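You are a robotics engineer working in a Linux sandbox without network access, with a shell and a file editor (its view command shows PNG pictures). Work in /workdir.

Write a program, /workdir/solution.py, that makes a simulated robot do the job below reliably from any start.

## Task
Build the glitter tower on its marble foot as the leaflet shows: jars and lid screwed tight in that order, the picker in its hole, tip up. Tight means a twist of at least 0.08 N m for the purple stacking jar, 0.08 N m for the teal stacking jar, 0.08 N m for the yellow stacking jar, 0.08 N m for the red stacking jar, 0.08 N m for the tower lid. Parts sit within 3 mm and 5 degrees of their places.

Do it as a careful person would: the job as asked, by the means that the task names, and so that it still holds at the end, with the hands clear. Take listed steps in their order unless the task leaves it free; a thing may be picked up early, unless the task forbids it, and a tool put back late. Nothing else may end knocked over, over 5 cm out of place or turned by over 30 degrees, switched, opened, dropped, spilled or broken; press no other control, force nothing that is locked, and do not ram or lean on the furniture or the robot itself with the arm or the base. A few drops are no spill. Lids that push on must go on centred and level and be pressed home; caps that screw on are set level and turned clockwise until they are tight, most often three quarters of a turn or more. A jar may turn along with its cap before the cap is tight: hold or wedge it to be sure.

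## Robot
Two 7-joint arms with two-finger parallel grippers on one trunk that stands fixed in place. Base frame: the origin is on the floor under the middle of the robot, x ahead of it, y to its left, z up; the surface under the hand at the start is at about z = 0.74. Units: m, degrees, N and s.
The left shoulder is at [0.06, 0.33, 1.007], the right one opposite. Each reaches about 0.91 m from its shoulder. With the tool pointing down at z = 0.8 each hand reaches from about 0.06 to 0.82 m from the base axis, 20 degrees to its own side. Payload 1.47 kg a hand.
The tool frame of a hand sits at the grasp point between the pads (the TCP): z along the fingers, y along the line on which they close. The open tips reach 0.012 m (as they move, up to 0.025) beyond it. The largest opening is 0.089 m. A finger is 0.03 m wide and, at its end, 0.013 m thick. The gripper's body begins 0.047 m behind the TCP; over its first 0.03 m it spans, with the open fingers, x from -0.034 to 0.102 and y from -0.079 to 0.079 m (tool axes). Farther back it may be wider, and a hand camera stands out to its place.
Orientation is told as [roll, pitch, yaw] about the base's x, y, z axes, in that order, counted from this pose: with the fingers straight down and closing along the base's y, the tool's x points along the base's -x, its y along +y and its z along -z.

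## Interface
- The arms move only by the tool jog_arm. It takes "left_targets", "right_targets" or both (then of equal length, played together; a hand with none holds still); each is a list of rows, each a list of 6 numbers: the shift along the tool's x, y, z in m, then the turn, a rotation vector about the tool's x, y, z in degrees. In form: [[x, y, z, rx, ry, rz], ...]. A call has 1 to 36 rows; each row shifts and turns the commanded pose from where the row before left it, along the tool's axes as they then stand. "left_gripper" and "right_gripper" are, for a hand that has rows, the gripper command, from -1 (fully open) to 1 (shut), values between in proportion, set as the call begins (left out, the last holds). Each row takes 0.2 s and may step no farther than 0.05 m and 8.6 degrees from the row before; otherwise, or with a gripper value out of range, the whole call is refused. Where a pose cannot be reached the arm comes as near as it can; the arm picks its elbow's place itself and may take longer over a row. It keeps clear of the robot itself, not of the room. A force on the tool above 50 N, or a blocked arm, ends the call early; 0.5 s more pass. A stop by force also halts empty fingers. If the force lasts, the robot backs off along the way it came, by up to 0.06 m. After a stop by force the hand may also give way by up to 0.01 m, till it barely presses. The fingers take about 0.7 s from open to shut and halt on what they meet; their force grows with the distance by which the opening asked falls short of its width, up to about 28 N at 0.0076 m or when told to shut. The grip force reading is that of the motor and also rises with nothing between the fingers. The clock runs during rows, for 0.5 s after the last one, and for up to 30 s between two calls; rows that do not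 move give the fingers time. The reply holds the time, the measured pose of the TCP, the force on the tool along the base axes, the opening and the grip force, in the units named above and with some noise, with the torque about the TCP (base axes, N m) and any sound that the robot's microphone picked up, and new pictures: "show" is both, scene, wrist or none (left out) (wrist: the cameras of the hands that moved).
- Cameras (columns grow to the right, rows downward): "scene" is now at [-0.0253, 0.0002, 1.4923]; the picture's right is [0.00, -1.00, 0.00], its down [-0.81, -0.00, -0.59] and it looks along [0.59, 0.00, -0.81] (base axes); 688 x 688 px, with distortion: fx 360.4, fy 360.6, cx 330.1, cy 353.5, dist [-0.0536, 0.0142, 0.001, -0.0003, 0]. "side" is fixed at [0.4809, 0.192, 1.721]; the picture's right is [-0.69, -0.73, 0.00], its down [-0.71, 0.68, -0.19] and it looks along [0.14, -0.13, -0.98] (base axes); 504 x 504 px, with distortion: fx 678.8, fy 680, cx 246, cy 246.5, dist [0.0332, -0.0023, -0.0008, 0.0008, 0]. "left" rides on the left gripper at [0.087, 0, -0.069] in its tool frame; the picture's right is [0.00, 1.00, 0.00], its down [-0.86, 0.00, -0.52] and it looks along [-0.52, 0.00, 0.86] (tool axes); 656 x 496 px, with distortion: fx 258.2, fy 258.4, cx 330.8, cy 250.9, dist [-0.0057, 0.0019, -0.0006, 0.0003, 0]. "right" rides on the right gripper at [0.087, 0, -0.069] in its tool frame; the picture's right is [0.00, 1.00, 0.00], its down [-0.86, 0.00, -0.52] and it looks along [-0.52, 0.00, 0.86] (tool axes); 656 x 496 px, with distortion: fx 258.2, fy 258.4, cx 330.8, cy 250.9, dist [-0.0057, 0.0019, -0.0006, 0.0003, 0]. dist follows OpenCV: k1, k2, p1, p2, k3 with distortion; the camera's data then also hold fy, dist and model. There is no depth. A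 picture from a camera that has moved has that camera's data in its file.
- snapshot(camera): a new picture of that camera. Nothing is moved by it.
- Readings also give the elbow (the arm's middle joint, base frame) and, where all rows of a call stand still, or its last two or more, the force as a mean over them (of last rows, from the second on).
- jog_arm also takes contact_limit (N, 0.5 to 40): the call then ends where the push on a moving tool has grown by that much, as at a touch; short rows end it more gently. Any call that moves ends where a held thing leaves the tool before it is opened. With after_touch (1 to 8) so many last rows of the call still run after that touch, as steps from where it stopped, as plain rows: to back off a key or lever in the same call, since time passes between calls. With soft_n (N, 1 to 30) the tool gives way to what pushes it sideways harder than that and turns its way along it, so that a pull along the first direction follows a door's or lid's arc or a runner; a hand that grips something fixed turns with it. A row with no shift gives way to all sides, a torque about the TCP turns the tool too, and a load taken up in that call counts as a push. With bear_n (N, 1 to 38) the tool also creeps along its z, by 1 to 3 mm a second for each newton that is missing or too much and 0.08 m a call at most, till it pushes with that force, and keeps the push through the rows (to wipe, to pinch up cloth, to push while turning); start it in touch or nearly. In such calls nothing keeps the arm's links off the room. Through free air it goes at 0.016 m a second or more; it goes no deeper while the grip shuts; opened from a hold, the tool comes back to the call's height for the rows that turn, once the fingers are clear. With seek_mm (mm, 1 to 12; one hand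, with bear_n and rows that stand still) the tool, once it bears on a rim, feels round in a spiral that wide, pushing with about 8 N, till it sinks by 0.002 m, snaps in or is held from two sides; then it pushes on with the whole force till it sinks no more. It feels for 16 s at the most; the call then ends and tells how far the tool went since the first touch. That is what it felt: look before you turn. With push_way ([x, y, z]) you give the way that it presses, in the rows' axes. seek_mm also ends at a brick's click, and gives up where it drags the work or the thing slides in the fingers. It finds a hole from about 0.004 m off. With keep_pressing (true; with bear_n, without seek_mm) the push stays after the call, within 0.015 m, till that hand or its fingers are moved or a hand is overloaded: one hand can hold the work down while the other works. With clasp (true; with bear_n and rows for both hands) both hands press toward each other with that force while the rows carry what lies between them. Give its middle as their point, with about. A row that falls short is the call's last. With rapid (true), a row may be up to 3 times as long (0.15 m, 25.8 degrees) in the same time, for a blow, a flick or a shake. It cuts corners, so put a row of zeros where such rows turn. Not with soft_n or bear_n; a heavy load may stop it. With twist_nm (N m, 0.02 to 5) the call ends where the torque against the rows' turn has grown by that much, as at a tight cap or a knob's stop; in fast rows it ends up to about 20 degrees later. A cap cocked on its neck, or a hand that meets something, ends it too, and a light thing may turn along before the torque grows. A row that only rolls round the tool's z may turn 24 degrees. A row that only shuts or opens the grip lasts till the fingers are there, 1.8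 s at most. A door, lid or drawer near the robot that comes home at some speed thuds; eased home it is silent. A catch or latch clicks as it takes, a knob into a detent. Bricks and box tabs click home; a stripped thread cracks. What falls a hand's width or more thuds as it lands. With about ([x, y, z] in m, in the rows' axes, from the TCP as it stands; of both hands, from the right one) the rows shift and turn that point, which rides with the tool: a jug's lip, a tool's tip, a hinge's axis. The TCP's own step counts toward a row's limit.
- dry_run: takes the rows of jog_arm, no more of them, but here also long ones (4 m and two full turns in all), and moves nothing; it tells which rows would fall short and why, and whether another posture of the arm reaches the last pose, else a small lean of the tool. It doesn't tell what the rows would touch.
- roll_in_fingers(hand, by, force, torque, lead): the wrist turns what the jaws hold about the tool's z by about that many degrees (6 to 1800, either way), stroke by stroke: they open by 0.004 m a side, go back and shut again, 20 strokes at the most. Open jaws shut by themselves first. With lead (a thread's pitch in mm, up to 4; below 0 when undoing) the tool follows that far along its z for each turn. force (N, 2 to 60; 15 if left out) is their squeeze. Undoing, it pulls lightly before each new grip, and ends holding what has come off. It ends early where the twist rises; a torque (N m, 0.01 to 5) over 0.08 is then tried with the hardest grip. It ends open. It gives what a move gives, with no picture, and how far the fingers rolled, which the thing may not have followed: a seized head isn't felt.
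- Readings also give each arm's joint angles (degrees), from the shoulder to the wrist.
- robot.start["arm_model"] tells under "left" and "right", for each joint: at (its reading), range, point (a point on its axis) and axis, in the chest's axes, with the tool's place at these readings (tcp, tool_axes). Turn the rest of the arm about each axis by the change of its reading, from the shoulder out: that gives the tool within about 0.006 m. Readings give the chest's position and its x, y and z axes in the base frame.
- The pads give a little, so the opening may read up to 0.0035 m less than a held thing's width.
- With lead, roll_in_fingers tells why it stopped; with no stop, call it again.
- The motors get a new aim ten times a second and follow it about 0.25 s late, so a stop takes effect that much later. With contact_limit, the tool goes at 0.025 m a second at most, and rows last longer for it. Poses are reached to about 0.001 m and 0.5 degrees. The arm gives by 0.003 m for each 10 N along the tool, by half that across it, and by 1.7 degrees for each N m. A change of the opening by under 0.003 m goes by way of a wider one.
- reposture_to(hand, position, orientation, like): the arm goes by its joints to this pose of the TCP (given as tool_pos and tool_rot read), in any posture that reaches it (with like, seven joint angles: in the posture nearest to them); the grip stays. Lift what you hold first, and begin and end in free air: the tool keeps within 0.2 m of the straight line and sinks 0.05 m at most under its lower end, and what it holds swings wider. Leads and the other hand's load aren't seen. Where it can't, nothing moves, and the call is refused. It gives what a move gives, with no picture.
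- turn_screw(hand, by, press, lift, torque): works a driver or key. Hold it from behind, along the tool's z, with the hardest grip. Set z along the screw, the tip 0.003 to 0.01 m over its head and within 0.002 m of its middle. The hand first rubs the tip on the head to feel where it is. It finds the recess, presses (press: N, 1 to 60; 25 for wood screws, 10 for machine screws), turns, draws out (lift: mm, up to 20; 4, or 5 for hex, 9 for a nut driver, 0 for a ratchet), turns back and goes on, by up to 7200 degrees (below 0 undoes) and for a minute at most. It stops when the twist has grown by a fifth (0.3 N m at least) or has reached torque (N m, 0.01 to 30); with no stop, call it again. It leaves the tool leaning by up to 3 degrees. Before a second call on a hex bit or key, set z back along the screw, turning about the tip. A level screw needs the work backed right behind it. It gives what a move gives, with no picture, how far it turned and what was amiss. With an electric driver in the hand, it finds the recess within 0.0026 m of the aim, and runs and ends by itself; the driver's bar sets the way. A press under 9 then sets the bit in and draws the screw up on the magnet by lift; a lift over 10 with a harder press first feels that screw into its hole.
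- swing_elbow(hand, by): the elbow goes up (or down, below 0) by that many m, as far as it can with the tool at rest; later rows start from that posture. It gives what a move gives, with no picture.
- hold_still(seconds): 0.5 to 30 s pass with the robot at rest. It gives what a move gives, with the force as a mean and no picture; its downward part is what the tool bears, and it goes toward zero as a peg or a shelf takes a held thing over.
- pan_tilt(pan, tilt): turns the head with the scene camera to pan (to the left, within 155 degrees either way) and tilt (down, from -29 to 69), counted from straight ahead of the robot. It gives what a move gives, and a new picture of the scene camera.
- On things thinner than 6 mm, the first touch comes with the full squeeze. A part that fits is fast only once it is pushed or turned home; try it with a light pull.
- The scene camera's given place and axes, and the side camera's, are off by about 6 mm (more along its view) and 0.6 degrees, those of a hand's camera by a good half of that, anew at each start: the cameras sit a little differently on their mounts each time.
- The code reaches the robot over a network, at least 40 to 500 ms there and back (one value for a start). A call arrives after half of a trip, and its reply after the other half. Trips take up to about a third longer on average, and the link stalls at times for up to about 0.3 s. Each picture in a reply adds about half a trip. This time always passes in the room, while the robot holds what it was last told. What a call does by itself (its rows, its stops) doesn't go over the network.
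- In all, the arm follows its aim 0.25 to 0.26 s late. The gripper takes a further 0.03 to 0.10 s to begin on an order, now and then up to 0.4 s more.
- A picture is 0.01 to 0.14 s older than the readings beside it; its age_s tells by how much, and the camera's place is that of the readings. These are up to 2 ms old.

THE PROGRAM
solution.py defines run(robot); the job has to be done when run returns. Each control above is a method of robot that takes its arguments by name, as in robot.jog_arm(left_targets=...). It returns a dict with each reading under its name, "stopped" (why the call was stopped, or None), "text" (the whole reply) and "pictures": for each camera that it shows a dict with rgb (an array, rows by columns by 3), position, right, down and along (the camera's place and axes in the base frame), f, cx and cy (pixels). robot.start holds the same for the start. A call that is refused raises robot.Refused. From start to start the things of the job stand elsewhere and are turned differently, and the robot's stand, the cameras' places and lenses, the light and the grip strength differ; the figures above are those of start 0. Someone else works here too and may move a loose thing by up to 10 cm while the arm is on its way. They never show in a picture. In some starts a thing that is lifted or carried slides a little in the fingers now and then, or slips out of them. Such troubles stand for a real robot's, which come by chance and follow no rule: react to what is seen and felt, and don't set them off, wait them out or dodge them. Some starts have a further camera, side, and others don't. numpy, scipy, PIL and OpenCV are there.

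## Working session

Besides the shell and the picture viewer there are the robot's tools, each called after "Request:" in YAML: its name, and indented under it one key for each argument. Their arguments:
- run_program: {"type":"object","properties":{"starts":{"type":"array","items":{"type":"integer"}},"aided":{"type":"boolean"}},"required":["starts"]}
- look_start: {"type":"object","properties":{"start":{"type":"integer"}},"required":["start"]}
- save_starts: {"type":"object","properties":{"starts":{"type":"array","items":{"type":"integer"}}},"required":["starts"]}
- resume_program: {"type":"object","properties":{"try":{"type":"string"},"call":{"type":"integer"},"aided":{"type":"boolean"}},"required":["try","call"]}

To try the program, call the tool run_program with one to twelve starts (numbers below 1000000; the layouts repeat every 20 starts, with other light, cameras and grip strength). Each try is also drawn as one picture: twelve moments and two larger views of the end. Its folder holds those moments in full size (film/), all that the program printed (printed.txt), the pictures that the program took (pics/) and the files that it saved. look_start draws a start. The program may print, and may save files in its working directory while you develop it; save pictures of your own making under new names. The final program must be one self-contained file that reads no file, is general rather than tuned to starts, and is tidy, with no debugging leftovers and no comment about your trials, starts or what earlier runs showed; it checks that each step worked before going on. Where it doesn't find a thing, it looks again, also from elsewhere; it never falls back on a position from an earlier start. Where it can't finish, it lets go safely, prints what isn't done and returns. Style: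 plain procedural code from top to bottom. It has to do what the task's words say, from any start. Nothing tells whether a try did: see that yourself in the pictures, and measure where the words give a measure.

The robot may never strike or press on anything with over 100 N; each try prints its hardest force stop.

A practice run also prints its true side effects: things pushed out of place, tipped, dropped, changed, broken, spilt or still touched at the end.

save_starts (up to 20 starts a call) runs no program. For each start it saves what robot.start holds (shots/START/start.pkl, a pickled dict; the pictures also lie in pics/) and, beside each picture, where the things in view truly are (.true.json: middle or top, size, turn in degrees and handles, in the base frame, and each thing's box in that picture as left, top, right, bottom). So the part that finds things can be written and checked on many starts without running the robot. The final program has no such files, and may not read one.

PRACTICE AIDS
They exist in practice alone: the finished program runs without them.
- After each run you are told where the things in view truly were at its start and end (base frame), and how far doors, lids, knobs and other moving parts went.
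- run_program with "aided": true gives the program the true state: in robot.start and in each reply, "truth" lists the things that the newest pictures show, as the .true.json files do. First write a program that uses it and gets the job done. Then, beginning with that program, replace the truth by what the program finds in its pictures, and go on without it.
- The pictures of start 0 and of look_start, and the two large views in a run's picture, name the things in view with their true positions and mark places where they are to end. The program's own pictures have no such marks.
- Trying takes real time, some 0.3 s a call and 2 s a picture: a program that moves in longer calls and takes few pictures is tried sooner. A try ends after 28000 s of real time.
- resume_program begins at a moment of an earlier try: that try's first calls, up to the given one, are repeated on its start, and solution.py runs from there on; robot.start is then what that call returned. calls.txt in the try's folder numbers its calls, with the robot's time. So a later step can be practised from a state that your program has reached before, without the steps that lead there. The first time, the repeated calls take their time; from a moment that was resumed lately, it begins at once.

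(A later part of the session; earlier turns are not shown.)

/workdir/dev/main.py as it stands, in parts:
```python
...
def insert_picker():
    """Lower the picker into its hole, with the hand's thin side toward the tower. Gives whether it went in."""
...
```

Request:
run_program:
  starts: [1016,1017,1018,1019,1020,1021,1022,1023,1024,1025,1026,1027]

```text
start 1016: the program ran to its end; ended at 588 s after 329 calls; force stops 0; side effects: none; picture: runs/033_start1016/film.png
truly, at the start (base frame, m): marble foot middle [0.671, 0.08, 0.751], turned 152.0 degrees; black stacking jar middle [0.519, -0.075, 0.756], turned -87.0 degrees; gem picker middle [0.496, -0.204, 0.758], turned -162.0 degrees; purple stacking jar middle [0.463, 0.043, 0.756], turned -119.0 degrees; teal stacking jar middle [0.382, -0.186, 0.756], turned -34.0 degrees; yellow stacking jar middle [0.78, 0.005, 0.756], turned 51.0 degrees; red stacking jar middle [0.634, -0.064, 0.756], turned -64.0 degrees; tower lid middle [0.829, 0.109, 0.747], turned -142.0 degrees; picker rest middle [0.493, -0.195, 0.749], turned -162.0 degrees
truly, at the end (base frame, m): marble foot middle [0.671, 0.08, 0.751], turned 152.0 degrees; black stacking jar middle [0.689, 0.071, 0.769], turned -102.0 degrees; gem picker middle [0.634, 0.1, 0.802], turned 124.0 degrees; purple stacking jar middle [0.689, 0.071, 0.795], turned 34.0 degrees; teal stacking jar middle [0.689, 0.071, 0.821], turned 151.0 degrees; yellow stacking jar middle [0.689, 0.071, 0.848], turned -150.0 degrees; red stacking jar middle [0.689, 0.071, 0.874], turned 111.0 degrees; tower lid middle [0.689, 0.071, 0.891], turned 26.0 degrees
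Done: the tower is screwed together and the picker stands in its hole.
cpu 1111 35 built 6

start 1017: the program ran to its end; ended at 814 s after 389 calls; force stops 0; side effects: none; picture: runs/033_start1017/film.png
truly, at the start (base frame, m): marble foot middle [0.578, 0.028, 0.751], turned 110.0 degrees; black stacking jar middle [0.648, -0.193, 0.756], turned -42.0 degrees; gem picker middle [0.552, -0.175, 0.758], turned -141.0 degrees; purple stacking jar middle [0.64, -0.096, 0.756], turned -42.0 degrees; teal stacking jar middle [0.701, 0.107, 0.756], turned -100.0 degrees; yellow stacking jar middle [0.479, -0.089, 0.756], turned 136.0 degrees; red stacking jar middle [0.534, -0.249, 0.756], turned 125.0 degrees; tower lid middle [0.818, 0.035, 0.747], turned -147.0 degrees; picker rest middle [0.546, -0.167, 0.749], turned -141.0 degrees
truly, at the end (base frame, m): marble foot middle [0.579, 0.028, 0.751], turned 110.0 degrees; black stacking jar middle [0.586, 0.008, 0.769], turned -51.0 degrees; gem picker middle [0.565, 0.067, 0.802], turned 109.0 degrees; purple stacking jar middle [0.586, 0.008, 0.795], turned 139.0 degrees; teal stacking jar middle [0.586, 0.008, 0.821], turned 79.0 degrees; yellow stacking jar middle [0.586, 0.008, 0.848], turned 86.0 degrees; red stacking jar middle [0.586, 0.008, 0.874], turned -13.0 degrees; tower lid middle [0.586, 0.008, 0.891], turned 42.0 degrees
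Done: the tower is screwed together and the picker stands in its hole.
cpu 1237 51 built 6

start 1018: the program ran to its end; ended at 596 s after 316 calls; force stops 0; side effects: none; picture: runs/033_start1018/film.png
truly, at the start (base frame, m): marble foot middle [0.488, 0.048, 0.751], turned -104.0 degrees; black stacking jar middle [0.561, -0.216, 0.756], turned 43.0 degrees; gem picker middle [0.38, -0.123, 0.758], turned -120.0 degrees; purple stacking jar middle [0.556, -0.088, 0.756], turned 67.0 degrees; teal stacking jar middle [0.617, 0.132, 0.756], turned 117.0 degrees; yellow stacking jar middle [0.611, -0.038, 0.756], turned 168.0 degrees; red stacking jar middle [0.814, 0.152, 0.756], turned -57.0 degrees; tower lid middle [0.597, 0.219, 0.747], turned -158.0 degrees; picker rest middle [0.372, -0.118, 0.749], turned -120.0 degrees
truly, at the end (base frame, m): marble foot middle [0.488, 0.047, 0.751], turned -104.0 degrees; black stacking jar middle [0.492, 0.066, 0.769], turned 25.0 degrees; gem picker middle [0.478, 0.006, 0.802], turned -104.0 degrees; purple stacking jar middle [0.492, 0.066, 0.795], turned -169.0 degrees; teal stacking jar middle [0.492, 0.066, 0.821], turned -131.0 degrees; yellow stacking jar middle [0.492, 0.066, 0.848], turned -61.0 degrees; red stacking jar middle [0.492, 0.066, 0.874], turned 63.0 degrees; tower lid middle [0.492, 0.066, 0.891], turned -23.0 degrees
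Done: the tower is screwed together and the picker stands in its hole.
cpu 1153 31 built 6

start 1019: the program ran to its end; ended at 546 s after 337 calls; force stops 0; side effects: none; picture: runs/033_start1019/film.png
truly, at the start (base frame, m): marble foot middle [0.517, 0.194, 0.751], turned -29.0 degrees; black stacking jar middle [0.456, 0.022, 0.756], turned -176.0 degrees; gem picker middle [0.557, -0.099, 0.758], turned -120.0 degrees; purple stacking jar middle [0.79, 0.067, 0.756], turned 94.0 degrees; teal stacking jar middle [0.589, -0.02, 0.756], turned -87.0 degrees; yellow stacking jar middle [0.649, 0.262, 0.756], turned -148.0 degrees; red stacking jar middle [0.618, 0.055, 0.756], turned 148.0 degrees; tower lid middle [0.667, 0.103, 0.747], turned 172.0 degrees; picker rest middle [0.549, -0.094, 0.749], turned -120.0 degrees; glitter tower leaflet middle [0.807, -0.148, 0.873], turned -138.0 degrees
truly, at the end (base frame, m): marble foot middle [0.518, 0.193, 0.751], turned -29.0 degrees; black stacking jar middle [0.501, 0.203, 0.769], turned -178.0 degrees; gem picker middle [0.555, 0.173, 0.802], turned -29.0 degrees; purple stacking jar middle [0.501, 0.203, 0.795], turned -147.0 degrees; teal stacking jar middle [0.501, 0.203, 0.821], turned 92.0 degrees; yellow stacking jar middle [0.501, 0.203, 0.848], turned 41.0 degrees; red stacking jar middle [0.501, 0.203, 0.874], turned -8.0 degrees; tower lid middle [0.501, 0.203, 0.891], turned 0.0 degrees
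Done: the tower is screwed together and the picker stands in its hole.
cpu 1116 36 built 6

start 1020: the program ran to its end; ended at 539 s after 327 calls; force stops 0; side effects: none; picture: runs/033_start1020/film.png
truly, at the start (base frame, m): marble foot middle [0.586, 0.036, 0.751], turned 107.0 degrees; black stacking jar middle [0.666, -0.049, 0.756], turned 24.0 degrees; gem picker middle [0.56, -0.111, 0.758], turned -147.0 degrees; purple stacking jar middle [0.574, 0.21, 0.756], turned -135.0 degrees; teal stacking jar middle [0.463, -0.042, 0.756], turned -117.0 degrees; yellow stacking jar middle [0.672, 0.194, 0.756], turned -79.0 degrees; red stacking jar middle [0.409, 0.018, 0.756], turned -154.0 degrees; tower lid middle [0.825, 0.184, 0.747], turned 106.0 degrees; picker rest middle [0.555, -0.103, 0.749], turned -147.0 degrees
truly, at the end (base frame, m): marble foot middle [0.586, 0.035, 0.751], turned 107.0 degrees; black stacking jar middle [0.592, 0.015, 0.769], turned -18.0 degrees; gem picker middle [0.574, 0.075, 0.802], turned 106.0 degrees; purple stacking jar middle [0.592, 0.015, 0.795], turned 1.0 degrees; teal stacking jar middle [0.592, 0.015, 0.821], turned 143.0 degrees; yellow stacking jar middle [0.592, 0.015, 0.848], turned 66.0 degrees; red stacking jar middle [0.592, 0.015, 0.874], turned 28.0 degrees; tower lid middle [0.592, 0.015, 0.891], turned -67.0 degrees
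Done: the tower is screwed together and the picker stands in its hole.
cpu 1106 35 built 6

start 1021: the program ran to its end; ended at 613 s after 319 calls; force stops 0; side effects: none; picture: runs/033_start1021/film.png
truly, at the start (base frame, m): marble foot middle [0.651, 0.267, 0.751], turned -94.0 degrees; black stacking jar middle [0.628, 0.108, 0.756], turned -130.0 degrees; gem picker middle [0.574, -0.018, 0.758], turned -135.0 degrees; purple stacking jar middle [0.804, 0.311, 0.756], turned 145.0 degrees; teal stacking jar middle [0.66, 0.029, 0.756], turned -38.0 degrees; yellow stacking jar middle [0.832, 0.212, 0.756], turned 3.0 degrees; red stacking jar middle [0.442, 0.024, 0.756], turned 85.0 degrees; tower lid middle [0.514, 0.181, 0.747], turned -93.0 degrees; picker rest middle [0.567, -0.011, 0.749], turned -135.0 degrees; glitter tower leaflet middle [0.814, -0.101, 0.873], turned -118.0 degrees
truly, at the end (base frame, m): marble foot middle [0.652, 0.267, 0.751], turned -94.0 degrees; black stacking jar middle [0.652, 0.286, 0.769], turned -139.0 degrees; gem picker middle [0.648, 0.225, 0.802], turned -94.0 degrees; purple stacking jar middle [0.652, 0.286, 0.795], turned -63.0 degrees; teal stacking jar middle [0.652, 0.286, 0.821], turned 138.0 degrees; yellow stacking jar middle [0.652, 0.286, 0.848], turned -150.0 degrees; red stacking jar middle [0.652, 0.286, 0.874], turned -66.0 degrees; tower lid middle [0.652, 0.286, 0.891], turned 101.0 degrees
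Done: the tower is screwed together and the picker stands in its hole.
cpu 1129 34 built 6

start 1022: the program ran to its end; ended at 521 s after 296 calls; force stops 0; side effects: none; picture: runs/033_start1022/film.png
truly, at the start (base frame, m): marble foot middle [0.583, -0.011, 0.751], turned -171.0 degrees; black stacking jar middle [0.405, 0.012, 0.756], turned -11.0 degrees; gem picker middle [0.436, -0.172, 0.758], turned -143.0 degrees; purple stacking jar middle [0.645, 0.106, 0.756], turned -44.0 degrees; teal stacking jar middle [0.565, -0.168, 0.756], turned 34.0 degrees; yellow stacking jar middle [0.518, 0.146, 0.756], turned 74.0 degrees; red stacking jar middle [0.651, -0.138, 0.756], turned -95.0 degrees; tower lid middle [0.708, 0.147, 0.747], turned -173.0 degrees; picker rest middle [0.43, -0.164, 0.749], turned -143.0 degrees
truly, at the end (base frame, m): marble foot middle [0.584, -0.011, 0.751], turned -171.0 degrees; black stacking jar middle [0.604, -0.008, 0.769], turned -40.0 degrees; gem picker middle [0.542, -0.018, 0.802], turned -171.0 degrees; purple stacking jar middle [0.604, -0.008, 0.795], turned 116.0 degrees; teal stacking jar middle [0.604, -0.008, 0.821], turned -166.0 degrees; yellow stacking jar middle [0.604, -0.008, 0.848], turned -142.0 degrees; red stacking jar middle [0.604, -0.008, 0.874], turned 102.0 degrees; tower lid middle [0.604, -0.008, 0.891], turned -15.0 degrees
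Done: the tower is screwed together and the picker stands in its hole.
cpu 1035 30 built 6

start 1023: the program ran to its end; ended at 544 s after 309 calls; force stops 0; side effects: none; picture: runs/033_start1023/film.png
truly, at the start (base frame, m): marble foot middle [0.56, 0.029, 0.751], turned 128.0 degrees; black stacking jar middle [0.757, 0.073, 0.756], turned -124.0 degrees; gem picker middle [0.489, -0.119, 0.758], turned -126.0 degrees; purple stacking jar middle [0.743, 0.334, 0.756], turned -78.0 degrees; teal stacking jar middle [0.465, 0.156, 0.756], turned -28.0 degrees; yellow stacking jar middle [0.648, -0.04, 0.756], turned 118.0 degrees; red stacking jar middle [0.39, -0.075, 0.756], turned -58.0 degrees; tower lid middle [0.7, 0.124, 0.747], turned 104.0 degrees; picker rest middle [0.481, -0.114, 0.749], turned -126.0 degrees
truly, at the end (base frame, m): marble foot middle [0.561, 0.029, 0.751], turned 128.0 degrees; black stacking jar middle [0.573, 0.013, 0.769], turned -51.0 degrees; gem picker middle [0.535, 0.062, 0.802], turned 115.0 degrees; purple stacking jar middle [0.573, 0.013, 0.795], turned 155.0 degrees; teal stacking jar middle [0.573, 0.013, 0.821], turned -126.0 degrees; yellow stacking jar middle [0.573, 0.013, 0.848], turned 142.0 degrees; red stacking jar middle [0.573, 0.013, 0.874], turned -60.0 degrees; tower lid middle [0.573, 0.013, 0.891], turned 23.0 degrees
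Done: the tower is screwed together and the picker stands in its hole.
cpu 1068 30 built 6

start 1024: the program ran to its end; ended at 660 s after 346 calls; force stops 0; side effects: none; picture: runs/033_start1024/film.png
truly, at the start (base frame, m): marble foot middle [0.734, 0.197, 0.751], turned -152.0 degrees; black stacking jar middle [0.789, 0.077, 0.756], turned -141.0 degrees; gem picker middle [0.58, -0.048, 0.758], turned -135.0 degrees; purple stacking jar middle [0.572, 0.215, 0.756], turned 116.0 degrees; teal stacking jar middle [0.597, -0.173, 0.756], turned 71.0 degrees; yellow stacking jar middle [0.67, 0.058, 0.756], turned 129.0 degrees; red stacking jar middle [0.724, -0.099, 0.756], turned 73.0 degrees; tower lid middle [0.832, 0.264, 0.747], turned -105.0 degrees; picker rest middle [0.573, -0.041, 0.749], turned -135.0 degrees; light switch rocker middle [0.766, -0.483, 1.193], turned to 7.0 degrees (shut -7.0, open 7.0)
truly, at the end (base frame, m): marble foot middle [0.707, 0.201, 0.751], turned -149.0 degrees; black stacking jar middle [0.725, 0.211, 0.769], turned -126.0 degrees; gem picker middle [0.671, 0.179, 0.802], turned -150.0 degrees; purple stacking jar middle [0.725, 0.211, 0.795], turned -83.0 degrees; teal stacking jar middle [0.725, 0.211, 0.821], turned -72.0 degrees; yellow stacking jar middle [0.725, 0.211, 0.848], turned 10.0 degrees; red stacking jar middle [0.725, 0.211, 0.874], turned -94.0 degrees; tower lid middle [0.725, 0.211, 0.891], turned 67.0 degrees
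truly, parts that move: light switch rocker turns from -7 (shut) to 7 (open) degrees: 7 at the start, 7 to 7 on the way, 7 at the end
Done: the tower is screwed together and the picker stands in its hole.
cpu 1122 39 built 6

start 1025: the program ran to its end; ended at 704 s after 391 calls; force stops 0; side effects: none; picture: runs/033_start1025/film.png
truly, at the start (base frame, m): marble foot middle [0.715, 0.271, 0.751], turned -1.0 degrees; black stacking jar middle [0.689, 0.123, 0.756], turned 50.0 degrees; gem picker middle [0.475, -0.053, 0.758], turned -155.0 degrees; purple stacking jar middle [0.537, 0.011, 0.756], turned 151.0 degrees; teal stacking jar middle [0.589, 0.067, 0.756], turned -179.0 degrees; yellow stacking jar middle [0.805, 0.032, 0.756], turned 129.0 degrees; red stacking jar middle [0.598, -0.075, 0.756], turned -45.0 degrees; tower lid middle [0.853, 0.244, 0.747], turned -152.0 degrees; picker rest middle [0.471, -0.045, 0.749], turned -155.0 degrees
truly, at the end (base frame, m): marble foot middle [0.699, 0.271, 0.751], turned -1.0 degrees; black stacking jar middle [0.68, 0.272, 0.769], turned 93.0 degrees; gem picker middle [0.741, 0.27, 0.802], turned -2.0 degrees; purple stacking jar middle [0.68, 0.272, 0.795], turned 51.0 degrees; teal stacking jar middle [0.68, 0.272, 0.821], turned 63.0 degrees; yellow stacking jar middle [0.68, 0.272, 0.848], turned 11.0 degrees; red stacking jar middle [0.68, 0.272, 0.874], turned -141.0 degrees; tower lid middle [0.68, 0.272, 0.891], turned 94.0 degrees
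Done: the tower is screwed together and the picker stands in its hole.
cpu 1253 45 built 6

start 1026: the program ran to its end; ended at 692 s after 375 calls; force stops 0; side effects: none; picture: runs/033_start1026/film.png
truly, at the start (base frame, m): marble foot middle [0.632, 0.073, 0.751], turned 110.0 degrees; black stacking jar middle [0.671, -0.054, 0.756], turned -149.0 degrees; gem picker middle [0.548, -0.123, 0.758], turned -116.0 degrees; purple stacking jar middle [0.512, 0.012, 0.756], turned 101.0 degrees; teal stacking jar middle [0.442, 0.05, 0.756], turned 154.0 degrees; yellow stacking jar middle [0.818, 0.195, 0.756], turned -79.0 degrees; red stacking jar middle [0.727, 0.17, 0.756], turned -124.0 degrees; tower lid middle [0.795, 0.119, 0.747], turned -57.0 degrees; picker rest middle [0.539, -0.119, 0.749], turned -116.0 degrees; glitter tower leaflet middle [0.813, -0.138, 0.873], turned -135.0 degrees
truly, at the end (base frame, m): marble foot middle [0.633, 0.073, 0.751], turned 110.0 degrees; black stacking jar middle [0.64, 0.054, 0.769], turned -170.0 degrees; gem picker middle [0.618, 0.113, 0.802], turned 111.0 degrees; purple stacking jar middle [0.64, 0.054, 0.795], turned -17.0 degrees; teal stacking jar middle [0.64, 0.054, 0.821], turned -42.0 degrees; yellow stacking jar middle [0.64, 0.054, 0.848], turned 71.0 degrees; red stacking jar middle [0.64, 0.054, 0.874], turned 33.0 degrees; tower lid middle [0.64, 0.054, 0.891], turned 110.0 degrees
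Done: the tower is screwed together and the picker stands in its hole.
cpu 1184 42 built 6

start 1027: the program ran to its end; ended at 540 s after 283 calls; force stops 0; side effects: none; picture: runs/033_start1027/film.png
truly, at the start (base frame, m): marble foot middle [0.657, 0.129, 0.751], turned 0.0 degrees; black stacking jar middle [0.644, -0.046, 0.756], turned -151.0 degrees; gem picker middle [0.463, -0.074, 0.758], turned -126.0 degrees; purple stacking jar middle [0.67, 0.28, 0.756], turned 119.0 degrees; teal stacking jar middle [0.478, 0.12, 0.756], turned 24.0 degrees; yellow stacking jar middle [0.535, 0.214, 0.756], turned -52.0 degrees; red stacking jar middle [0.695, 0.015, 0.756], turned -129.0 degrees; tower lid middle [0.766, 0.25, 0.747], turned -7.0 degrees; picker rest middle [0.456, -0.069, 0.749], turned -126.0 degrees
truly, at the end (base frame, m): marble foot middle [0.658, 0.129, 0.751], turned 0.0 degrees; black stacking jar middle [0.639, 0.129, 0.769], turned 131.0 degrees; gem picker middle [0.701, 0.129, 0.802], turned 0.0 degrees; purple stacking jar middle [0.639, 0.129, 0.795], turned -116.0 degrees; teal stacking jar middle [0.639, 0.129, 0.821], turned 173.0 degrees; yellow stacking jar middle [0.639, 0.129, 0.848], turned 98.0 degrees; red stacking jar middle [0.639, 0.129, 0.874], turned 61.0 degrees; tower lid middle [0.639, 0.129, 0.891], turned 157.0 degrees
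Done: the tower is screwed together and the picker stands in its hole.
cpu 1043 27 built 6
```

```bash
cd /workdir; python3 dev/summ.py 033; python3 - <<'E'
import re,glob
for f in sorted(glob.glob('runs/033*/trace.txt')):
    t=open(f).read()
    out=[]
    for b,res in re.findall(r'> set_on black(.*?)< set_on (\w+)',t,re.S):
        out.append((len(re.findall(r"'contact_limit': 6",b)),res))
    pk=[(len(re.findall(r"'contact_limit': 4",b)),res) for b,res in re.findall(r'> insert_picker(.*?)< insert_picker (\w+)',t,re.S)]
    print(f,out,pk)
E
```

```text
033_start1016 pur:7/20N tea:8/20N yel:5/21N red:6/21N lid:8/15N | bring_near:yellow put_aside:yellow bring_near:lid put_aside:lid search:black
033_start1017 pur:5/21N tea:6/20N yel:7/20N red:6/20N lid:6/16N | search:lid bring_near:black put_aside:black bring_near:purple put_aside:purple bring_near:red put_aside:red bring_near:lid put_aside:lid bring_near:black put_aside:black
033_start1018 pur:9/21N tea:4/20N yel:8/21N red:9/20N lid:30/15N | bring_near:black put_aside:black bring_near:red put_aside:red
033_start1019 pur:7/20N tea:7/20N yel:7/20N red:3/21N lid:8/15N | bring_near:purple put_aside:purple SLID@purple put_aside:purple SLID@purple put_aside:purple
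033_start1020 pur:4/21N tea:5/20N yel:8/21N red:6/21N lid:6/15N | bring_near:black put_aside:black bring_near:lid put_aside:lid
033_start1021 pur:8/20N tea:6/21N yel:7/22N red:5/20N lid:7/15N | bring_near:purple put_aside:purple bring_near:yellow put_aside:yellow
033_start1022 pur:6/20N tea:6/21N yel:4/20N red:7/20N lid:9/15N | bring_near:red put_aside:red
033_start1023 pur:3/20N tea:5/20N yel:6/18N red:5/20N lid:218/12N lid:30/13N | bring_near:black put_aside:black
033_start1024 pur:6/20N tea:4/20N yel:4/20N red:6/20N lid:7/15N | bring_near:black bring_near:teal put_aside:teal bring_near:red put_aside:red bring_near:lid put_aside:lid
033_start1025 pur:8/20N tea:5/20N yel:5/21N red:8/20N lid:free/13N lid:34/13N | bring_near:yellow put_aside:yellow bring_near:lid put_aside:lid put_aside:black search:foot SLID@purple put_aside:purple SLID@purple put_aside:purple
033_start1026 pur:7/22N tea:6/20N yel:8/20N red:7/21N lid:8/15N | bring_near:black put_aside:black bring_near:yellow bring_near:yellow put_aside:yellow bring_near:lid put_aside:lid SLID@red put_aside:red SLID@red put_aside:red
033_start1027 pur:8/20N tea:8/20N yel:7/21N red:8/20N lid:7/15N | 
runs/033_start1016/trace.txt [(1, 'True')] [(1, 'True')]
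runs/033_start1017/trace.txt [(1, 'True')] [(1, 'True')]
runs/033_start1018/trace.txt [(1, 'True')] [(3, 'True')]
runs/033_start1019/trace.txt [(1, 'True')] [(2, 'True')]
runs/033_start1020/trace.txt [(1, 'True')] [(2, 'True')]
runs/033_start1021/trace.txt [(1, 'True')] [(1, 'True')]
runs/033_start1022/trace.txt [(1, 'True')] [(1, 'True')]
runs/033_start1023/trace.txt [(1, 'True')] [(1, 'True')]
runs/033_start1024/trace.txt [(1, 'True')] [(1, 'True')]
runs/033_start1025/trace.txt [(0, 'False'), (1, 'True')] [(1, 'True')]
runs/033_start1026/trace.txt [(3, 'True')] [(1, 'True')]
runs/033_start1027/trace.txt [(1, 'True')] [(1, 'True')]
```

View /workdir/runs/033_start1017/film.png

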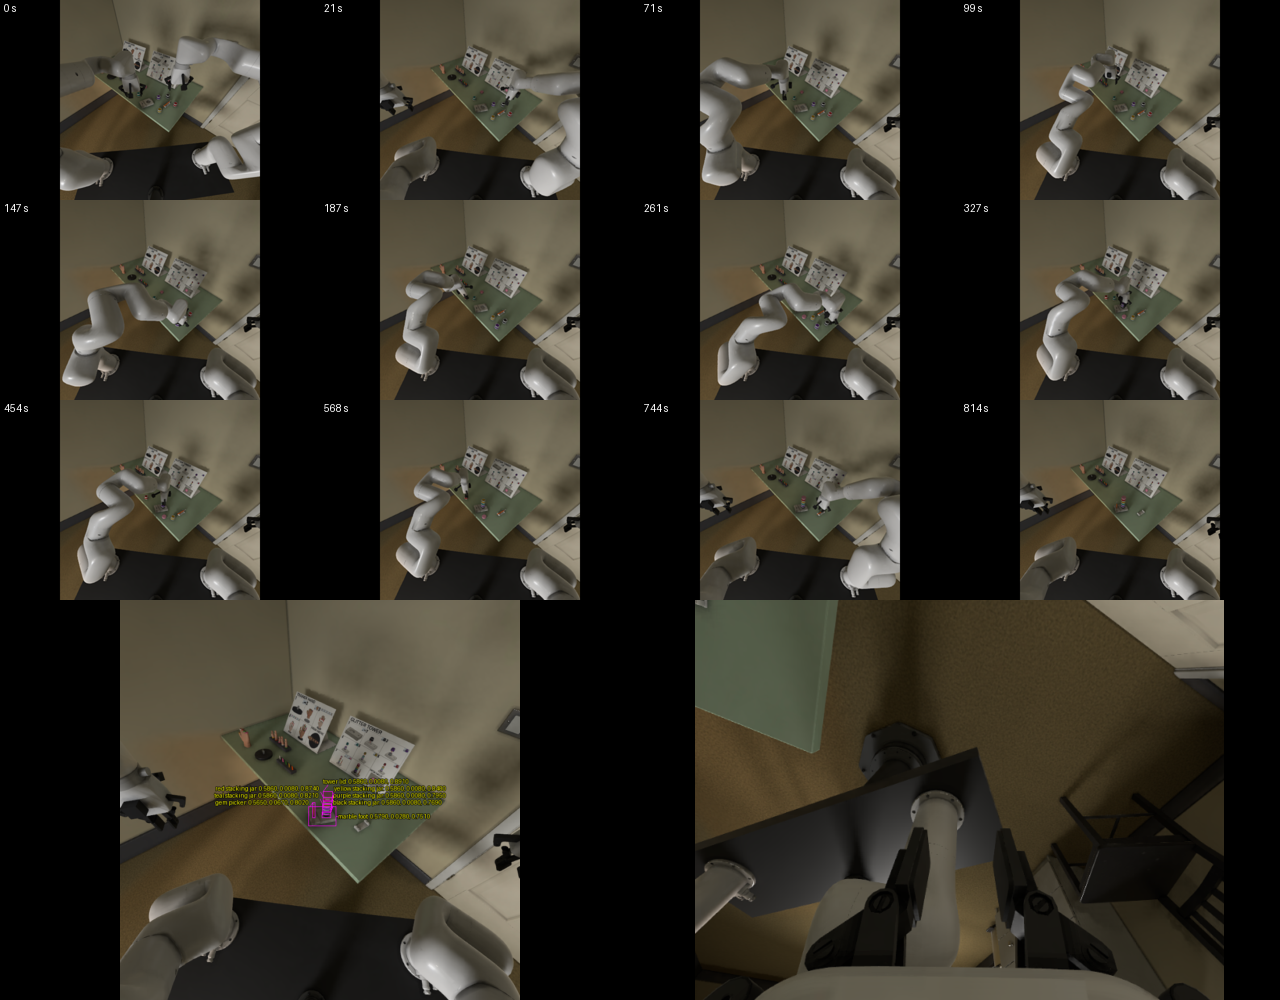

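```bash
cd /workdir; for s in 1023 1025 1018; do echo == $s; awk '/> screw_down lid/,/< screw_down/' runs/033_start$s/trace.txt | cut -c1-330; done
```

```text
== 1023
 416.7 #244   > screw_down lid
 416.7 #245     jog_ l n4 [0.5732,0.0115,0.9116] r[-0.2,-0.3,8.0] F[-0.2,0.2,2.5] T[-0.02,-0.05,0.01] w0.0399 g20.8 q[5,33,34,88,-20,66,-128] {'bear_n': 1}
 418.2 #246     jog_ l n3 [0.5732,0.0115,0.9106] r[-0.2,-0.3,8.0] F[-0.3,0.6,-0.1] T[0.01,0.0,-0.02] w0.0583 g0.0 q[5,33,34,88,-20,66,-128] {'left_gripper': -0.3}
 419.6 #247     jog_ l n14 [0.5732,0.012,0.9111] r[0.1,-0.1,-81.4] F[0.3,0.2,-0.2] T[0.01,-0.02,-0.03] w0.0583 g0.1 q[40,29,-10,88,6,64,127] 
 423.0 #248     jog_ l n1 [0.5734,0.0125,0.913] r[-0.3,0.3,-81.7] F[0.0,-0.1,-0.3] T[0.0,0.02,-0.02] w0.0583 g0.1 q[40,29,-10,87,5,65,127] 
 424.7 #249     jog_ l n3 [0.5723,0.0124,0.9139] r[-0.2,0.3,-81.7] F[0.3,0.2,0.3] T[-0.01,-0.02,0.0] w0.0395 g21.3 q[40,29,-10,87,5,65,127] {'left_gripper': 1.0}
 426.9 #250     jog_ l n21 [0.5745,0.0127,0.9109] r[-0.2,-0.2,8.7] F[-0.9,0.4,7.9] T[0.12,0.07,0.08] w0.0395 g20.6 q[5,33,35,87,-20,66,-128] {'bear_n': 8, 'twist_nm': 0.3}
 431.8 #251     jog_ l n4 [0.5732,0.0126,0.9107] r[-0.1,0.1,8.5] F[0.4,0.0,2.9] T[0.04,-0.06,0.03] w0.0395 g20.6 q[5,33,35,87,-20,66,-128] {'bear_n': 1}
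 433.2 #252     jog_ l n3 [0.5731,0.0124,0.9097] r[0.4,0.0,8.5] F[0.8,-0.1,0.0] T[0.02,-0.01,0.01] w0.0581 g0.1 q[5,33,35,87,-20,67,-128] {'left_gripper': -0.3}
 434.6 #253     jog_ l n14 [0.5731,0.0133,0.9094] r[-0.3,0.0,-81.6] F[0.5,-0.6,-0.2] T[0.0,0.02,-0.01] w0.0581 g0.0 q[39,29,-10,88,6,64,127] 
 438.1 #254     jog_ l n1 [0.5732,0.0118,0.9117] r[-0.3,-0.1,-81.9] F[-0.2,-0.2,0.9] T[-0.04,-0.01,0.03] w0.0581 g0.1 q[39,29,-10,87,5,64,127] 
 438.9 #255     jog_ l n3 [0.5731,0.012,0.9114] r[-0.4,0.0,-81.9] F[0.1,-0.5,-0.4] T[0.01,0.02,-0.02] w0.0399 g20.6 q[39,29,-10,87,6,65,126] {'left_gripper': 1.0}
 440.7 #255     > press 17
 440.7 #256       jog_ l n5 [0.5739,0.0117,0.9112] r[-0.2,-0.4,-81.8] F[0.6,0.8,7.3] T[0.04,0.11,-0.01] w0.0398 g20.9 q[39,29,-10,87,6,64,126] 
 442.4 #257       jog_ l n5 [0.5745,0.0111,0.9108] r[0.1,-0.5,-81.8] F[-0.7,0.1,11.4] T[0.04,0.07,0.01] w0.0398 g20.8 q[39,29,-10,88,6,64,126] 
 444.0 #258       jog_ l n5 [0.574,0.0116,0.9107] r[0.3,-0.7,-81.8] F[0.3,0.5,12.4] T[0.01,0.0,-0.03] w0.0398 g21.2 q[39,29,-10,88,6,63,126] 
 445.6 #259       jog_ l n5 [0.5734,0.0118,0.91] r[0.3,-0.7,-81.8] F[0.0,1.0,12.8] T[0.0,0.0,0.0] w0.0398 g20.6 q[39,28,-10,89,6,63,126] 
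 447.3 #260       jog_ l n5 [0.573,0.0119,0.908] r[0.4,-0.7,-81.8] F[0.3,0.0,12.7] T[-0.04,0.0,0.06] w0.0398 g21.1 q[39,28,-10,89,6,62,126] 
 448.9 #260     < press None
 448.9 #261     jog_ l n21 [0.5728,0.0124,0.9073] r[-0.1,0.2,59.5] F[0.1,1.1,1.6] T[0.09,0.05,-0.04] w0.0398 g20.3 q[11,31,27,88,-15,64,-80] {'twist_nm': 0.11} !! stopped in row 18 (left hand): the torque grew by the amount asked; the commanded pose is now the measured one
 455.1 #262     jog_ l n4 [0.5729,0.0125,0.9073] r[-0.1,0.3,59.5] F[-1.2,0.6,0.9] T[0.05,0.06,-0.03] w0.0398 g20.9 q[11,31,27,88,-15,64,-80] {'bear_n': 1}
 456.5 #263     jog_ l n3 [0.5729,0.0125,0.9073] r[-0.1,0.3,59.5] F[0.1,0.5,0.5] T[0.01,0.01,0.04] w0.0579 g0.0 q[11,31,27,88,-15,64,-80] {'left_gripper': -0.3}
 458.0 #264     jog_ l n11 [0.5726,0.0128,0.907] r[-0.1,-0.4,-81.4] F[0.0,0.4,-0.3] T[-0.04,0.02,0.03] w0.0579 g0.1 q[39,29,-9,88,5,63,127] 
 460.9 #265     jog_ l n1 [0.5734,0.0121,0.9106] r[-0.1,-0.4,-81.6] F[0.3,0.1,-0.2] T[-0.03,-0.01,0.02] w0.0579 g0.0 q[39,29,-9,88,5,64,127] 
 461.8 #266     jog_ l n3 [0.5736,0.0119,0.9112] r[-0.1,0.1,-81.6] F[0.0,0.1,0.0] T[0.01,-0.02,0.01] w0.0399 g21.1 q[39,29,-9,87,5,64,127] {'left_gripper': 1.0}
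 463.4 #266     > press 14
 463.4 #267       jog_ l n5 [0.5737,0.0116,0.911] r[0.0,-0.1,-81.6] F[-0.3,0.8,6.9] T[0.06,0.04,0.02] w0.0399 g20.5 q[39,29,-9,88,5,64,127] 
 465.1 #268       jog_ l n5 [0.5744,0.0109,0.911] r[0.1,-0.2,-81.6] F[-1.9,1.5,9.6] T[0.01,0.12,-0.03] w0.0399 g20.5 q[39,29,-9,87,5,64,127] 
 466.7 #269       jog_ l n5 [0.5743,0.0113,0.9109] r[0.1,-0.4,-81.6] F[-1.6,0.8,10.8] T[-0.01,0.15,-0.01] w0.0399 g20.8 q[39,29,-9,88,5,64,127] 
 468.4 #270       jog_ l n5 [0.5744,0.0115,0.9108] r[0.2,-0.4,-81.6] F[-0.9,-0.3,11.4] T[-0.05,0.15,0.01] w0.0399 g21.0 q[39,29,-9,88,5,64,127] 
 470.0 #271       jog_ l n5 [0.5742,0.0116,0.9107] r[0.3,-0.4,-81.6] F[-1.4,-0.4,13.0] T[-0.01,0.09,0.0] w0.0399 g20.9 q[39,29,-9,88,5,63,127] 
 471.6 #271     < press None
 471.6 #272     jog_ l n21 [0.5736,0.012,0.9111] r[0.5,-0.3,-111.9] F[-0.3,-0.2,0.7] T[0.0,0.04,-0.01] w0.0399 g21.1 q[35,28,-4,88,2,63,98] {'twist_nm': 0.11} !! stopped in row 5 (left hand): the torque grew by the amount asked; the commanded pose is now the measured one
 473.5 #272   < screw_down None
== 1025
 575.3 #328   > screw_down lid
 575.3 #329     jog_ l n4 [0.6808,0.2708,0.9114] r[-0.3,-0.2,34.6] F[0.6,0.5,2.1] T[-0.05,-0.1,0.0] w0.0399 g24.0 q[-13,35,25,81,-15,67,-131] {'bear_n': 1}
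 576.9 #330     jog_ l n3 [0.6805,0.2708,0.9106] r[-0.3,-0.2,34.6] F[1.2,0.5,0.1] T[-0.05,-0.02,0.01] w0.0581 g0.1 q[-13,35,25,81,-15,67,-131] {'left_gripper': -0.3}
 578.5 #331     jog_ l n14 [0.6802,0.2714,0.9103] r[-0.2,0.0,-55.3] F[0.4,-0.2,0.7] T[-0.01,0.0,0.02] w0.0581 g0.1 q[20,34,-21,81,13,67,123] 
 582.2 #332     jog_ l n1 [0.68,0.2725,0.914] r[-0.2,-0.1,-55.5] F[0.4,0.1,-0.3] T[-0.01,-0.02,0.01] w0.0581 g0.1 q[20,34,-21,81,13,68,123] 
 583.1 #333     jog_ l n3 [0.6798,0.272,0.9136] r[0.0,0.4,-55.4] F[-0.2,-0.4,0.3] T[0.0,0.01,0.03] w0.0403 g23.8 q[21,34,-21,80,12,68,123] {'left_gripper': 1.0}
 584.8 #334     jog_ l n21 [0.6809,0.2725,0.9109] r[-0.1,-0.3,35.1] F[-0.8,-0.5,8.0] T[0.01,-0.02,0.1] w0.0403 g23.5 q[-13,35,26,81,-16,67,-131] {'bear_n': 8, 'twist_nm': 0.3}
 589.8 #335     jog_ l n4 [0.6796,0.2719,0.9111] r[0.0,0.1,34.8] F[0.0,-0.7,2.4] T[-0.03,-0.09,0.0] w0.0403 g23.7 q[-13,35,26,81,-16,68,-131] {'bear_n': 1}
 591.3 #336     jog_ l n3 [0.6794,0.272,0.9103] r[0.0,0.1,34.8] F[0.6,0.1,0.0] T[0.01,-0.01,-0.02] w0.0581 g0.1 q[-13,35,26,81,-16,68,-131] {'left_gripper': -0.3}
 592.9 #337     jog_ l n14 [0.679,0.2722,0.9104] r[-0.2,0.1,-55.4] F[-0.7,0.4,0.2] T[0.0,-0.04,0.02] w0.0581 g0.2 q[20,34,-20,81,12,67,123] 
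 596.5 #338     jog_ l n1 [0.6793,0.273,0.9122] r[-0.2,0.1,-55.4] F[0.3,-0.1,0.3] T[0.01,-0.01,-0.02] w0.0581 g0.0 q[20,34,-20,81,12,67,123] 
 597.5 #339     jog_ l n3 [0.6792,0.2729,0.912] r[-0.2,0.1,-55.4] F[-0.6,-0.4,-0.7] T[0.0,0.01,0.0] w0.04 g23.7 q[20,34,-20,81,12,67,123] {'left_gripper': 1.0}
 599.2 #339     > press 17
 599.2 #340       jog_ l n5 [0.6808,0.2723,0.9115] r[-0.1,-0.1,-55.4] F[-1.2,-0.1,8.4] T[-0.01,0.08,0.0] w0.04 g23.7 q[20,34,-20,81,12,67,123] 
 601.0 #341       jog_ l n5 [0.6807,0.272,0.9113] r[0.3,-0.1,-55.4] F[-0.8,0.6,11.0] T[-0.06,0.06,0.0] w0.04 g23.7 q[20,34,-20,81,12,67,123] 
 602.7 #342       jog_ l n5 [0.6801,0.2726,0.9111] r[0.5,-0.3,-55.4] F[-0.4,-0.5,13.3] T[-0.05,0.04,0.01] w0.04 g23.6 q[20,34,-20,82,12,66,123] 
 604.5 #343       jog_ l n5 [0.6798,0.2731,0.9107] r[0.5,-0.3,-55.4] F[-0.5,0.0,12.7] T[-0.01,0.04,0.0] w0.04 g23.9 q[20,34,-20,82,12,66,123] 
 606.2 #344       jog_ l n5 [0.6798,0.2729,0.9096] r[0.5,-0.3,-55.4] F[0.2,-0.5,13.9] T[-0.04,0.05,0.03] w0.04 g24.2 q[20,34,-20,82,12,66,123] 
 608.0 #344     < press None
 608.0 #345     jog_ l n21 [0.6791,0.273,0.906] r[-0.2,-0.4,34.7] F[-0.4,-0.5,11.3] T[0.03,0.09,0.08] w0.04 g24.3 q[-14,35,26,82,-16,66,-131] {'twist_nm': 0.11}
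 614.5 #346     jog_ l n4 [0.6776,0.2729,0.9064] r[-0.3,-0.2,34.5] F[1.5,-0.9,1.7] T[-0.06,-0.23,0.0] w0.04 g23.3 q[-14,35,26,83,-16,66,-131] {'bear_n': 1}
 616.0 #347     jog_ l n3 [0.6767,0.2736,0.905] r[0.4,0.0,34.5] F[-0.8,0.7,0.6] T[0.01,0.02,-0.01] w0.0582 g0.0 q[-14,35,26,82,-16,67,-131] {'left_gripper': -0.3}
 617.6 #348     jog_ l n14 [0.6765,0.2731,0.9053] r[-0.1,0.1,-54.9] F[-0.4,-1.0,0.8] T[0.01,-0.01,0.0] w0.0582 g0.1 q[20,34,-20,83,12,66,123] 
 621.2 #349     jog_ l n1 [0.6796,0.2718,0.9111] r[-0.1,0.1,-55.2] F[0.3,0.1,0.1] T[0.0,0.0,-0.02] w0.0582 g0.1 q[20,34,-20,81,12,67,123] 
 622.1 #350     jog_ l n3 [0.6796,0.2715,0.9125] r[0.0,-0.1,-55.2] F[-1.1,-1.2,2.4] T[-0.03,0.06,-0.03] w0.0399 g23.6 q[20,34,-20,81,12,67,123] {'left_gripper': 1.0}
 623.7 #350     > press 14
 623.7 #351       jog_ l n5 [0.6798,0.2715,0.9124] r[0.1,-0.2,-55.2] F[-0.3,-0.7,7.5] T[-0.08,0.08,0.01] w0.0399 g23.5 q[20,34,-20,81,12,67,123] 
 625.4 #352       jog_ l n5 [0.6804,0.2714,0.9125] r[0.0,-0.3,-55.2] F[-2.1,-1.2,9.8] T[-0.1,0.13,0.02] w0.0399 g23.5 q[20,34,-20,81,12,67,123] 
 627.2 #353       jog_ l n5 [0.6805,0.2714,0.9125] r[0.0,-0.4,-55.2] F[-1.5,-0.7,11.2] T[-0.11,0.23,0.03] w0.0399 g24.2 q[20,34,-20,81,12,67,123] 
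 628.9 #354       jog_ l n5 [0.6802,0.2712,0.9124] r[0.2,-0.5,-55.2] F[-2.2,-1.1,13.1] T[-0.08,0.17,0.02] w0.0399 g23.7 q[20,34,-20,82,12,66,123] 
 630.6 #354     < press None
 630.6 #355     jog_ l n21 [0.6796,0.2722,0.9126] r[0.2,-0.4,-90.0] F[0.5,-0.6,-0.2] T[0.0,0.0,0.0] w0.0399 g23.2 q[15,33,-14,81,9,66,90] {'twist_nm': 0.11} !! stopped in row 5 (left hand): the torque grew by the amount asked; the commanded pose is now the measured one
 632.8 #355   < screw_down None
== 1018
 476.1 #255   > screw_down lid
 476.1 #256     jog_ l n4 [0.4941,0.0662,0.9127] r[0.1,0.1,8.3] F[0.3,-0.6,-0.4] T[-0.09,-0.04,0.01] w0.0402 g22.9 q[8,12,25,113,-6,57,-136] {'bear_n': 1}
 477.8 #257     jog_ l n3 [0.4941,0.0664,0.9123] r[0.1,0.1,8.3] F[0.4,0.3,-0.1] T[-0.04,0.01,0.01] w0.058 g0.1 q[8,12,25,113,-6,56,-136] {'left_gripper': -0.3}
 479.4 #258     jog_ l n14 [0.4947,0.067,0.913] r[-0.2,-0.1,-81.1] F[0.1,-0.3,0.2] T[-0.02,0.05,-0.01] w0.058 g0.1 q[29,10,2,113,0,56,130] 
 483.1 #259     jog_ l n1 [0.493,0.0655,0.9142] r[-0.2,-0.1,-81.4] F[0.7,-0.1,0.1] T[0.01,0.03,-0.03] w0.058 g0.1 q[29,10,2,113,0,56,130] 
 484.1 #260     jog_ l n3 [0.493,0.0657,0.9141] r[-0.2,-0.1,-80.9] F[-0.1,-0.7,0.3] T[0.0,-0.01,0.01] w0.04 g22.8 q[29,10,2,113,0,56,131] {'left_gripper': 1.0}
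 485.7 #261     jog_ l n21 [0.4955,0.066,0.9112] r[-0.2,-0.2,9.4] F[0.8,1.6,7.3] T[0.15,-0.03,0.05] w0.04 g22.7 q[6,12,26,114,-6,56,-135] {'bear_n': 8, 'twist_nm': 0.3}
 490.7 #262     jog_ l n4 [0.4936,0.0653,0.9111] r[-0.2,-0.3,8.8] F[0.1,0.3,2.4] T[0.04,-0.07,0.03] w0.04 g22.8 q[6,11,26,114,-6,56,-135] {'bear_n': 1}
 492.3 #263     jog_ l n3 [0.4934,0.0654,0.9107] r[-0.2,-0.2,8.8] F[-0.7,0.7,0.1] T[0.0,-0.02,0.0] w0.0576 g0.1 q[6,11,26,114,-6,56,-135] {'left_gripper': -0.3}
 493.9 #264     jog_ l n14 [0.4921,0.0655,0.9109] r[0.0,-0.1,-81.0] F[0.5,-0.6,-0.1] T[0.0,-0.04,-0.01] w0.0576 g0.0 q[28,10,3,114,-1,56,131] 
 497.5 #265     jog_ l n1 [0.4926,0.0666,0.9119] r[0.0,0.0,-81.2] F[0.1,0.3,0.9] T[0.02,-0.02,0.02] w0.0576 g0.0 q[28,10,3,114,-1,56,131] 
 498.6 #266     jog_ l n3 [0.4918,0.0668,0.9121] r[-0.1,0.2,-81.2] F[0.0,0.0,-0.1] T[-0.01,0.0,0.0] w0.04 g22.4 q[28,10,3,114,-1,56,131] {'left_gripper': 1.0}
 500.4 #266     > press 17
 500.4 #267       jog_ l n5 [0.4939,0.0661,0.9116] r[0.0,0.0,-81.2] F[-0.7,0.2,7.8] T[-0.03,0.11,0.04] w0.04 g22.8 q[28,10,3,114,-1,56,131] 
 502.2 #268       jog_ l n5 [0.4931,0.0663,0.9113] r[0.4,-0.1,-81.2] F[-0.6,0.8,13.0] T[0.01,0.02,0.01] w0.04 g22.3 q[28,10,3,114,-1,55,131] 
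 504.0 #269       jog_ l n5 [0.4929,0.0663,0.9112] r[0.5,-0.2,-81.2] F[0.2,0.3,13.6] T[0.0,-0.02,0.02] w0.04 g22.9 q[28,10,3,114,-1,55,131] 
 505.8 #270       jog_ l n5 [0.4924,0.0668,0.9108] r[0.6,-0.3,-81.2] F[0.2,0.0,15.2] T[0.01,-0.02,0.01] w0.04 g22.3 q[28,10,3,115,-1,55,131] 
 507.6 #270     < press None
 507.6 #271     jog_ l n21 [0.4917,0.0665,0.9107] r[0.5,0.2,-111.5] F[0.5,1.0,0.6] T[0.06,0.12,-0.03] w0.04 g22.6 q[26,10,6,115,-2,55,101] {'twist_nm': 0.11} !! stopped in row 5 (left hand): the torque grew by the amount asked; the commanded pose is now the measured one
 509.6 #271   < screw_down None
```

```bash
cd /workdir; grep -n "search\|observe\|fit_round lid" runs/033_start1017/trace.txt | head -40 | cut -c1-260; echo; awk '/> set_on black/,/< set_on/' runs/033_start1025/trace.txt | cut -c1-260 | head -60
```

```text
9:   7.5 #3   = observe black[0.6533 -0.1982 0.0000] foot[0.5882 0.0236 1.9250] lid[0.8296 0.0295 -0.0000] picker[0.5203 -0.1303 -0.9065 0.7585] purple[0.6464 -0.1011 0.0000] red[0.5384 -0.2523 0.0000] teal[0.7112 0.1035 -0.0000] yellow[0.4836 -0.0923 0.0000]
134:  55.1 #29   > search lid (0.5500,0.0800)
182:  94.2 #45     = observe black[0.6470 -0.1946 0.0000] foot[0.5789 0.0278 1.9083] lid[0.8186 0.0333 0.0000] purple[0.6394 -0.0974 -0.0000] teal[0.7013 0.1066 0.0000] yellow[0.4780 -0.0903 -0.0000]
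183:  94.2 #45   < search None
197: 103.3 #49     = observe black[0.6475 -0.1935 0.0000] red[0.5338 -0.2487 0.0000]
231: 131.6 #63     = observe black[0.4546 -0.1947 0.0000] purple[0.6403 -0.0966 -0.0000] teal[0.7013 0.1065 -0.0000]
267: 162.2 #77     = observe black[0.4544 -0.1950 0.0000] red[0.5342 -0.2487 -0.0000]
303: 197.3 #93     = observe lid[0.8177 0.0350 0.0000]
338: 226.2 #107     = observe black[0.4615 -0.2751 0.0000] picker[0.5133 -0.1274 -0.9006 0.7585] purple[0.3953 -0.1251 -0.0000]
352: 232.3 #111       = observe black[0.4615 -0.2751 -0.0000]
381: 257.7 #123     = observe black[0.4360 -0.2114 -0.0000] foot[0.5767 0.0285 1.9214] picker[0.5139 -0.1278 -0.9008 0.7585] purple[0.3952 -0.1249 0.0000]
430: 295.3 #144     = observe picker[0.5138 -0.1280 -0.9026 0.7585] purple[0.3951 -0.1252 -0.0000] yellow[0.4781 -0.0896 -0.0000]
507: 379.2 #185     = observe lid[0.4839 -0.0116 0.0000] red[0.7046 0.1957 0.0000] teal[0.7014 0.1067 -0.0000]
520: 387.8 #191     = observe lid[0.4837 -0.0115 -0.0000] red[0.7047 0.1955 0.0000] teal[0.7012 0.1066 -0.0000]
599: 474.9 #234     = observe yellow[0.4786 -0.0897 -0.0000]
677: 565.3 #276     = observe red[0.7043 0.1962 -0.0000]
690: 574.3 #282     = observe red[0.7044 0.1954 -0.0000]
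765: 655.5 #321     = observe lid[0.4849 -0.0108 0.0000]
840: 743.5 #361     = observe picker[0.5145 -0.1289 -0.8986 0.7585]

 122.6 #65   > set_on black [-0.0001 0.0000 0.0352]
 122.6 #66     snap  {'camera': 'left'}
 122.6 #66   < set_on False
 179.9 #100   > set_on black [-0.0008 -0.0000 0.0341]
 179.9 #101     snap  {'camera': 'left'}
 179.9 #101     > park right
 179.9 #101     < park None
 179.9 #101     > carry left [0.6786 0.2715 0.8461 0.0000 0.0000 175]
 179.9 #102       jog_ l n2 [0.5254,0.129,0.8191] r[0.0,0.2,151.9] F[0.2,-0.5,0.4] T[0.04,-0.05,0.03] w0.0396 g24.0 q[36,19,-14,119,7,42,-10] 
 181.6 #103       jog_ l n7 [0.6789,0.2708,0.8194] r[0.0,0.2,174.4] F[0.8,-0.3,-0.2] T[0.03,-0.04,0.02] w0.0396 g24.2 q[21,40,-20,88,15,55,-9] 
 183.7 #103     < carry None
 183.7 #104     jog_ l n1 [0.6793,0.2714,0.8457] r[0.0,0.1,174.4] F[-0.1,-0.5,-0.6] T[0.01,-0.01,0.01] w0.0396 g23.6 q[21,38,-20,86,14,58,-9] 
 184.8 #105     snap  {'camera': 'left'}
 184.8 #105     = has_slid {..} {..} -> False
 184.8 #105     = fit_foot {..} [0.7000 0.2720 0.0000] 0.0090 -> [0.6990 0.2711 -0.0262]
 184.8 #105     = find_axis {..} -> True
 184.8 #106     jog_ l n8 [0.6798,0.272,0.8002] r[0.1,0.0,174.5] F[-0.7,-1.0,-0.3] T[0.01,0.0,0.01] w0.0396 g23.9 q[20,42,-19,88,16,53,-9] {'contact_limit': 5}
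 188.2 #107     snap  {'camera': 'left'}
 188.2 #107     = has_slid {..} {..} -> False
 188.2 #107     = fit_foot {..} [0.6984 0.2712 -0.0262] -> [0.6957 0.2711 -0.0259]
 188.2 #107     > feel_in [0.6793 0.2717 0.8011 0.0000 0.0000 175] 0.0017 0.7811 6 <function set_on.<locals>.<lambda> at 0x7f1e618bfc40>
 188.2 #108       jog_ l n1 [0.68,0.2719,0.8007] r[0.0,0.1,174.4] F[-0.4,-0.6,-0.9] T[0.01,-0.02,-0.01] w0.0396 g23.4 q[20,42,-19,88,16,53,-9] 
 189.7 #109       jog_ l n17 [0.6798,0.2711,0.7872] r[0.0,0.1,174.4] F[0.4,0.1,0.5] T[0.0,0.01,-0.02] w0.0396 g24.1 q[20,43,-18,88,16,52,-10] {'contact_limit': 6} !! stopped in row 16 (left hand): the force on the tool changed by as much as was asked; the comm
 193.6 #109     < feel_in True
 193.6 #109   < set_on True
```

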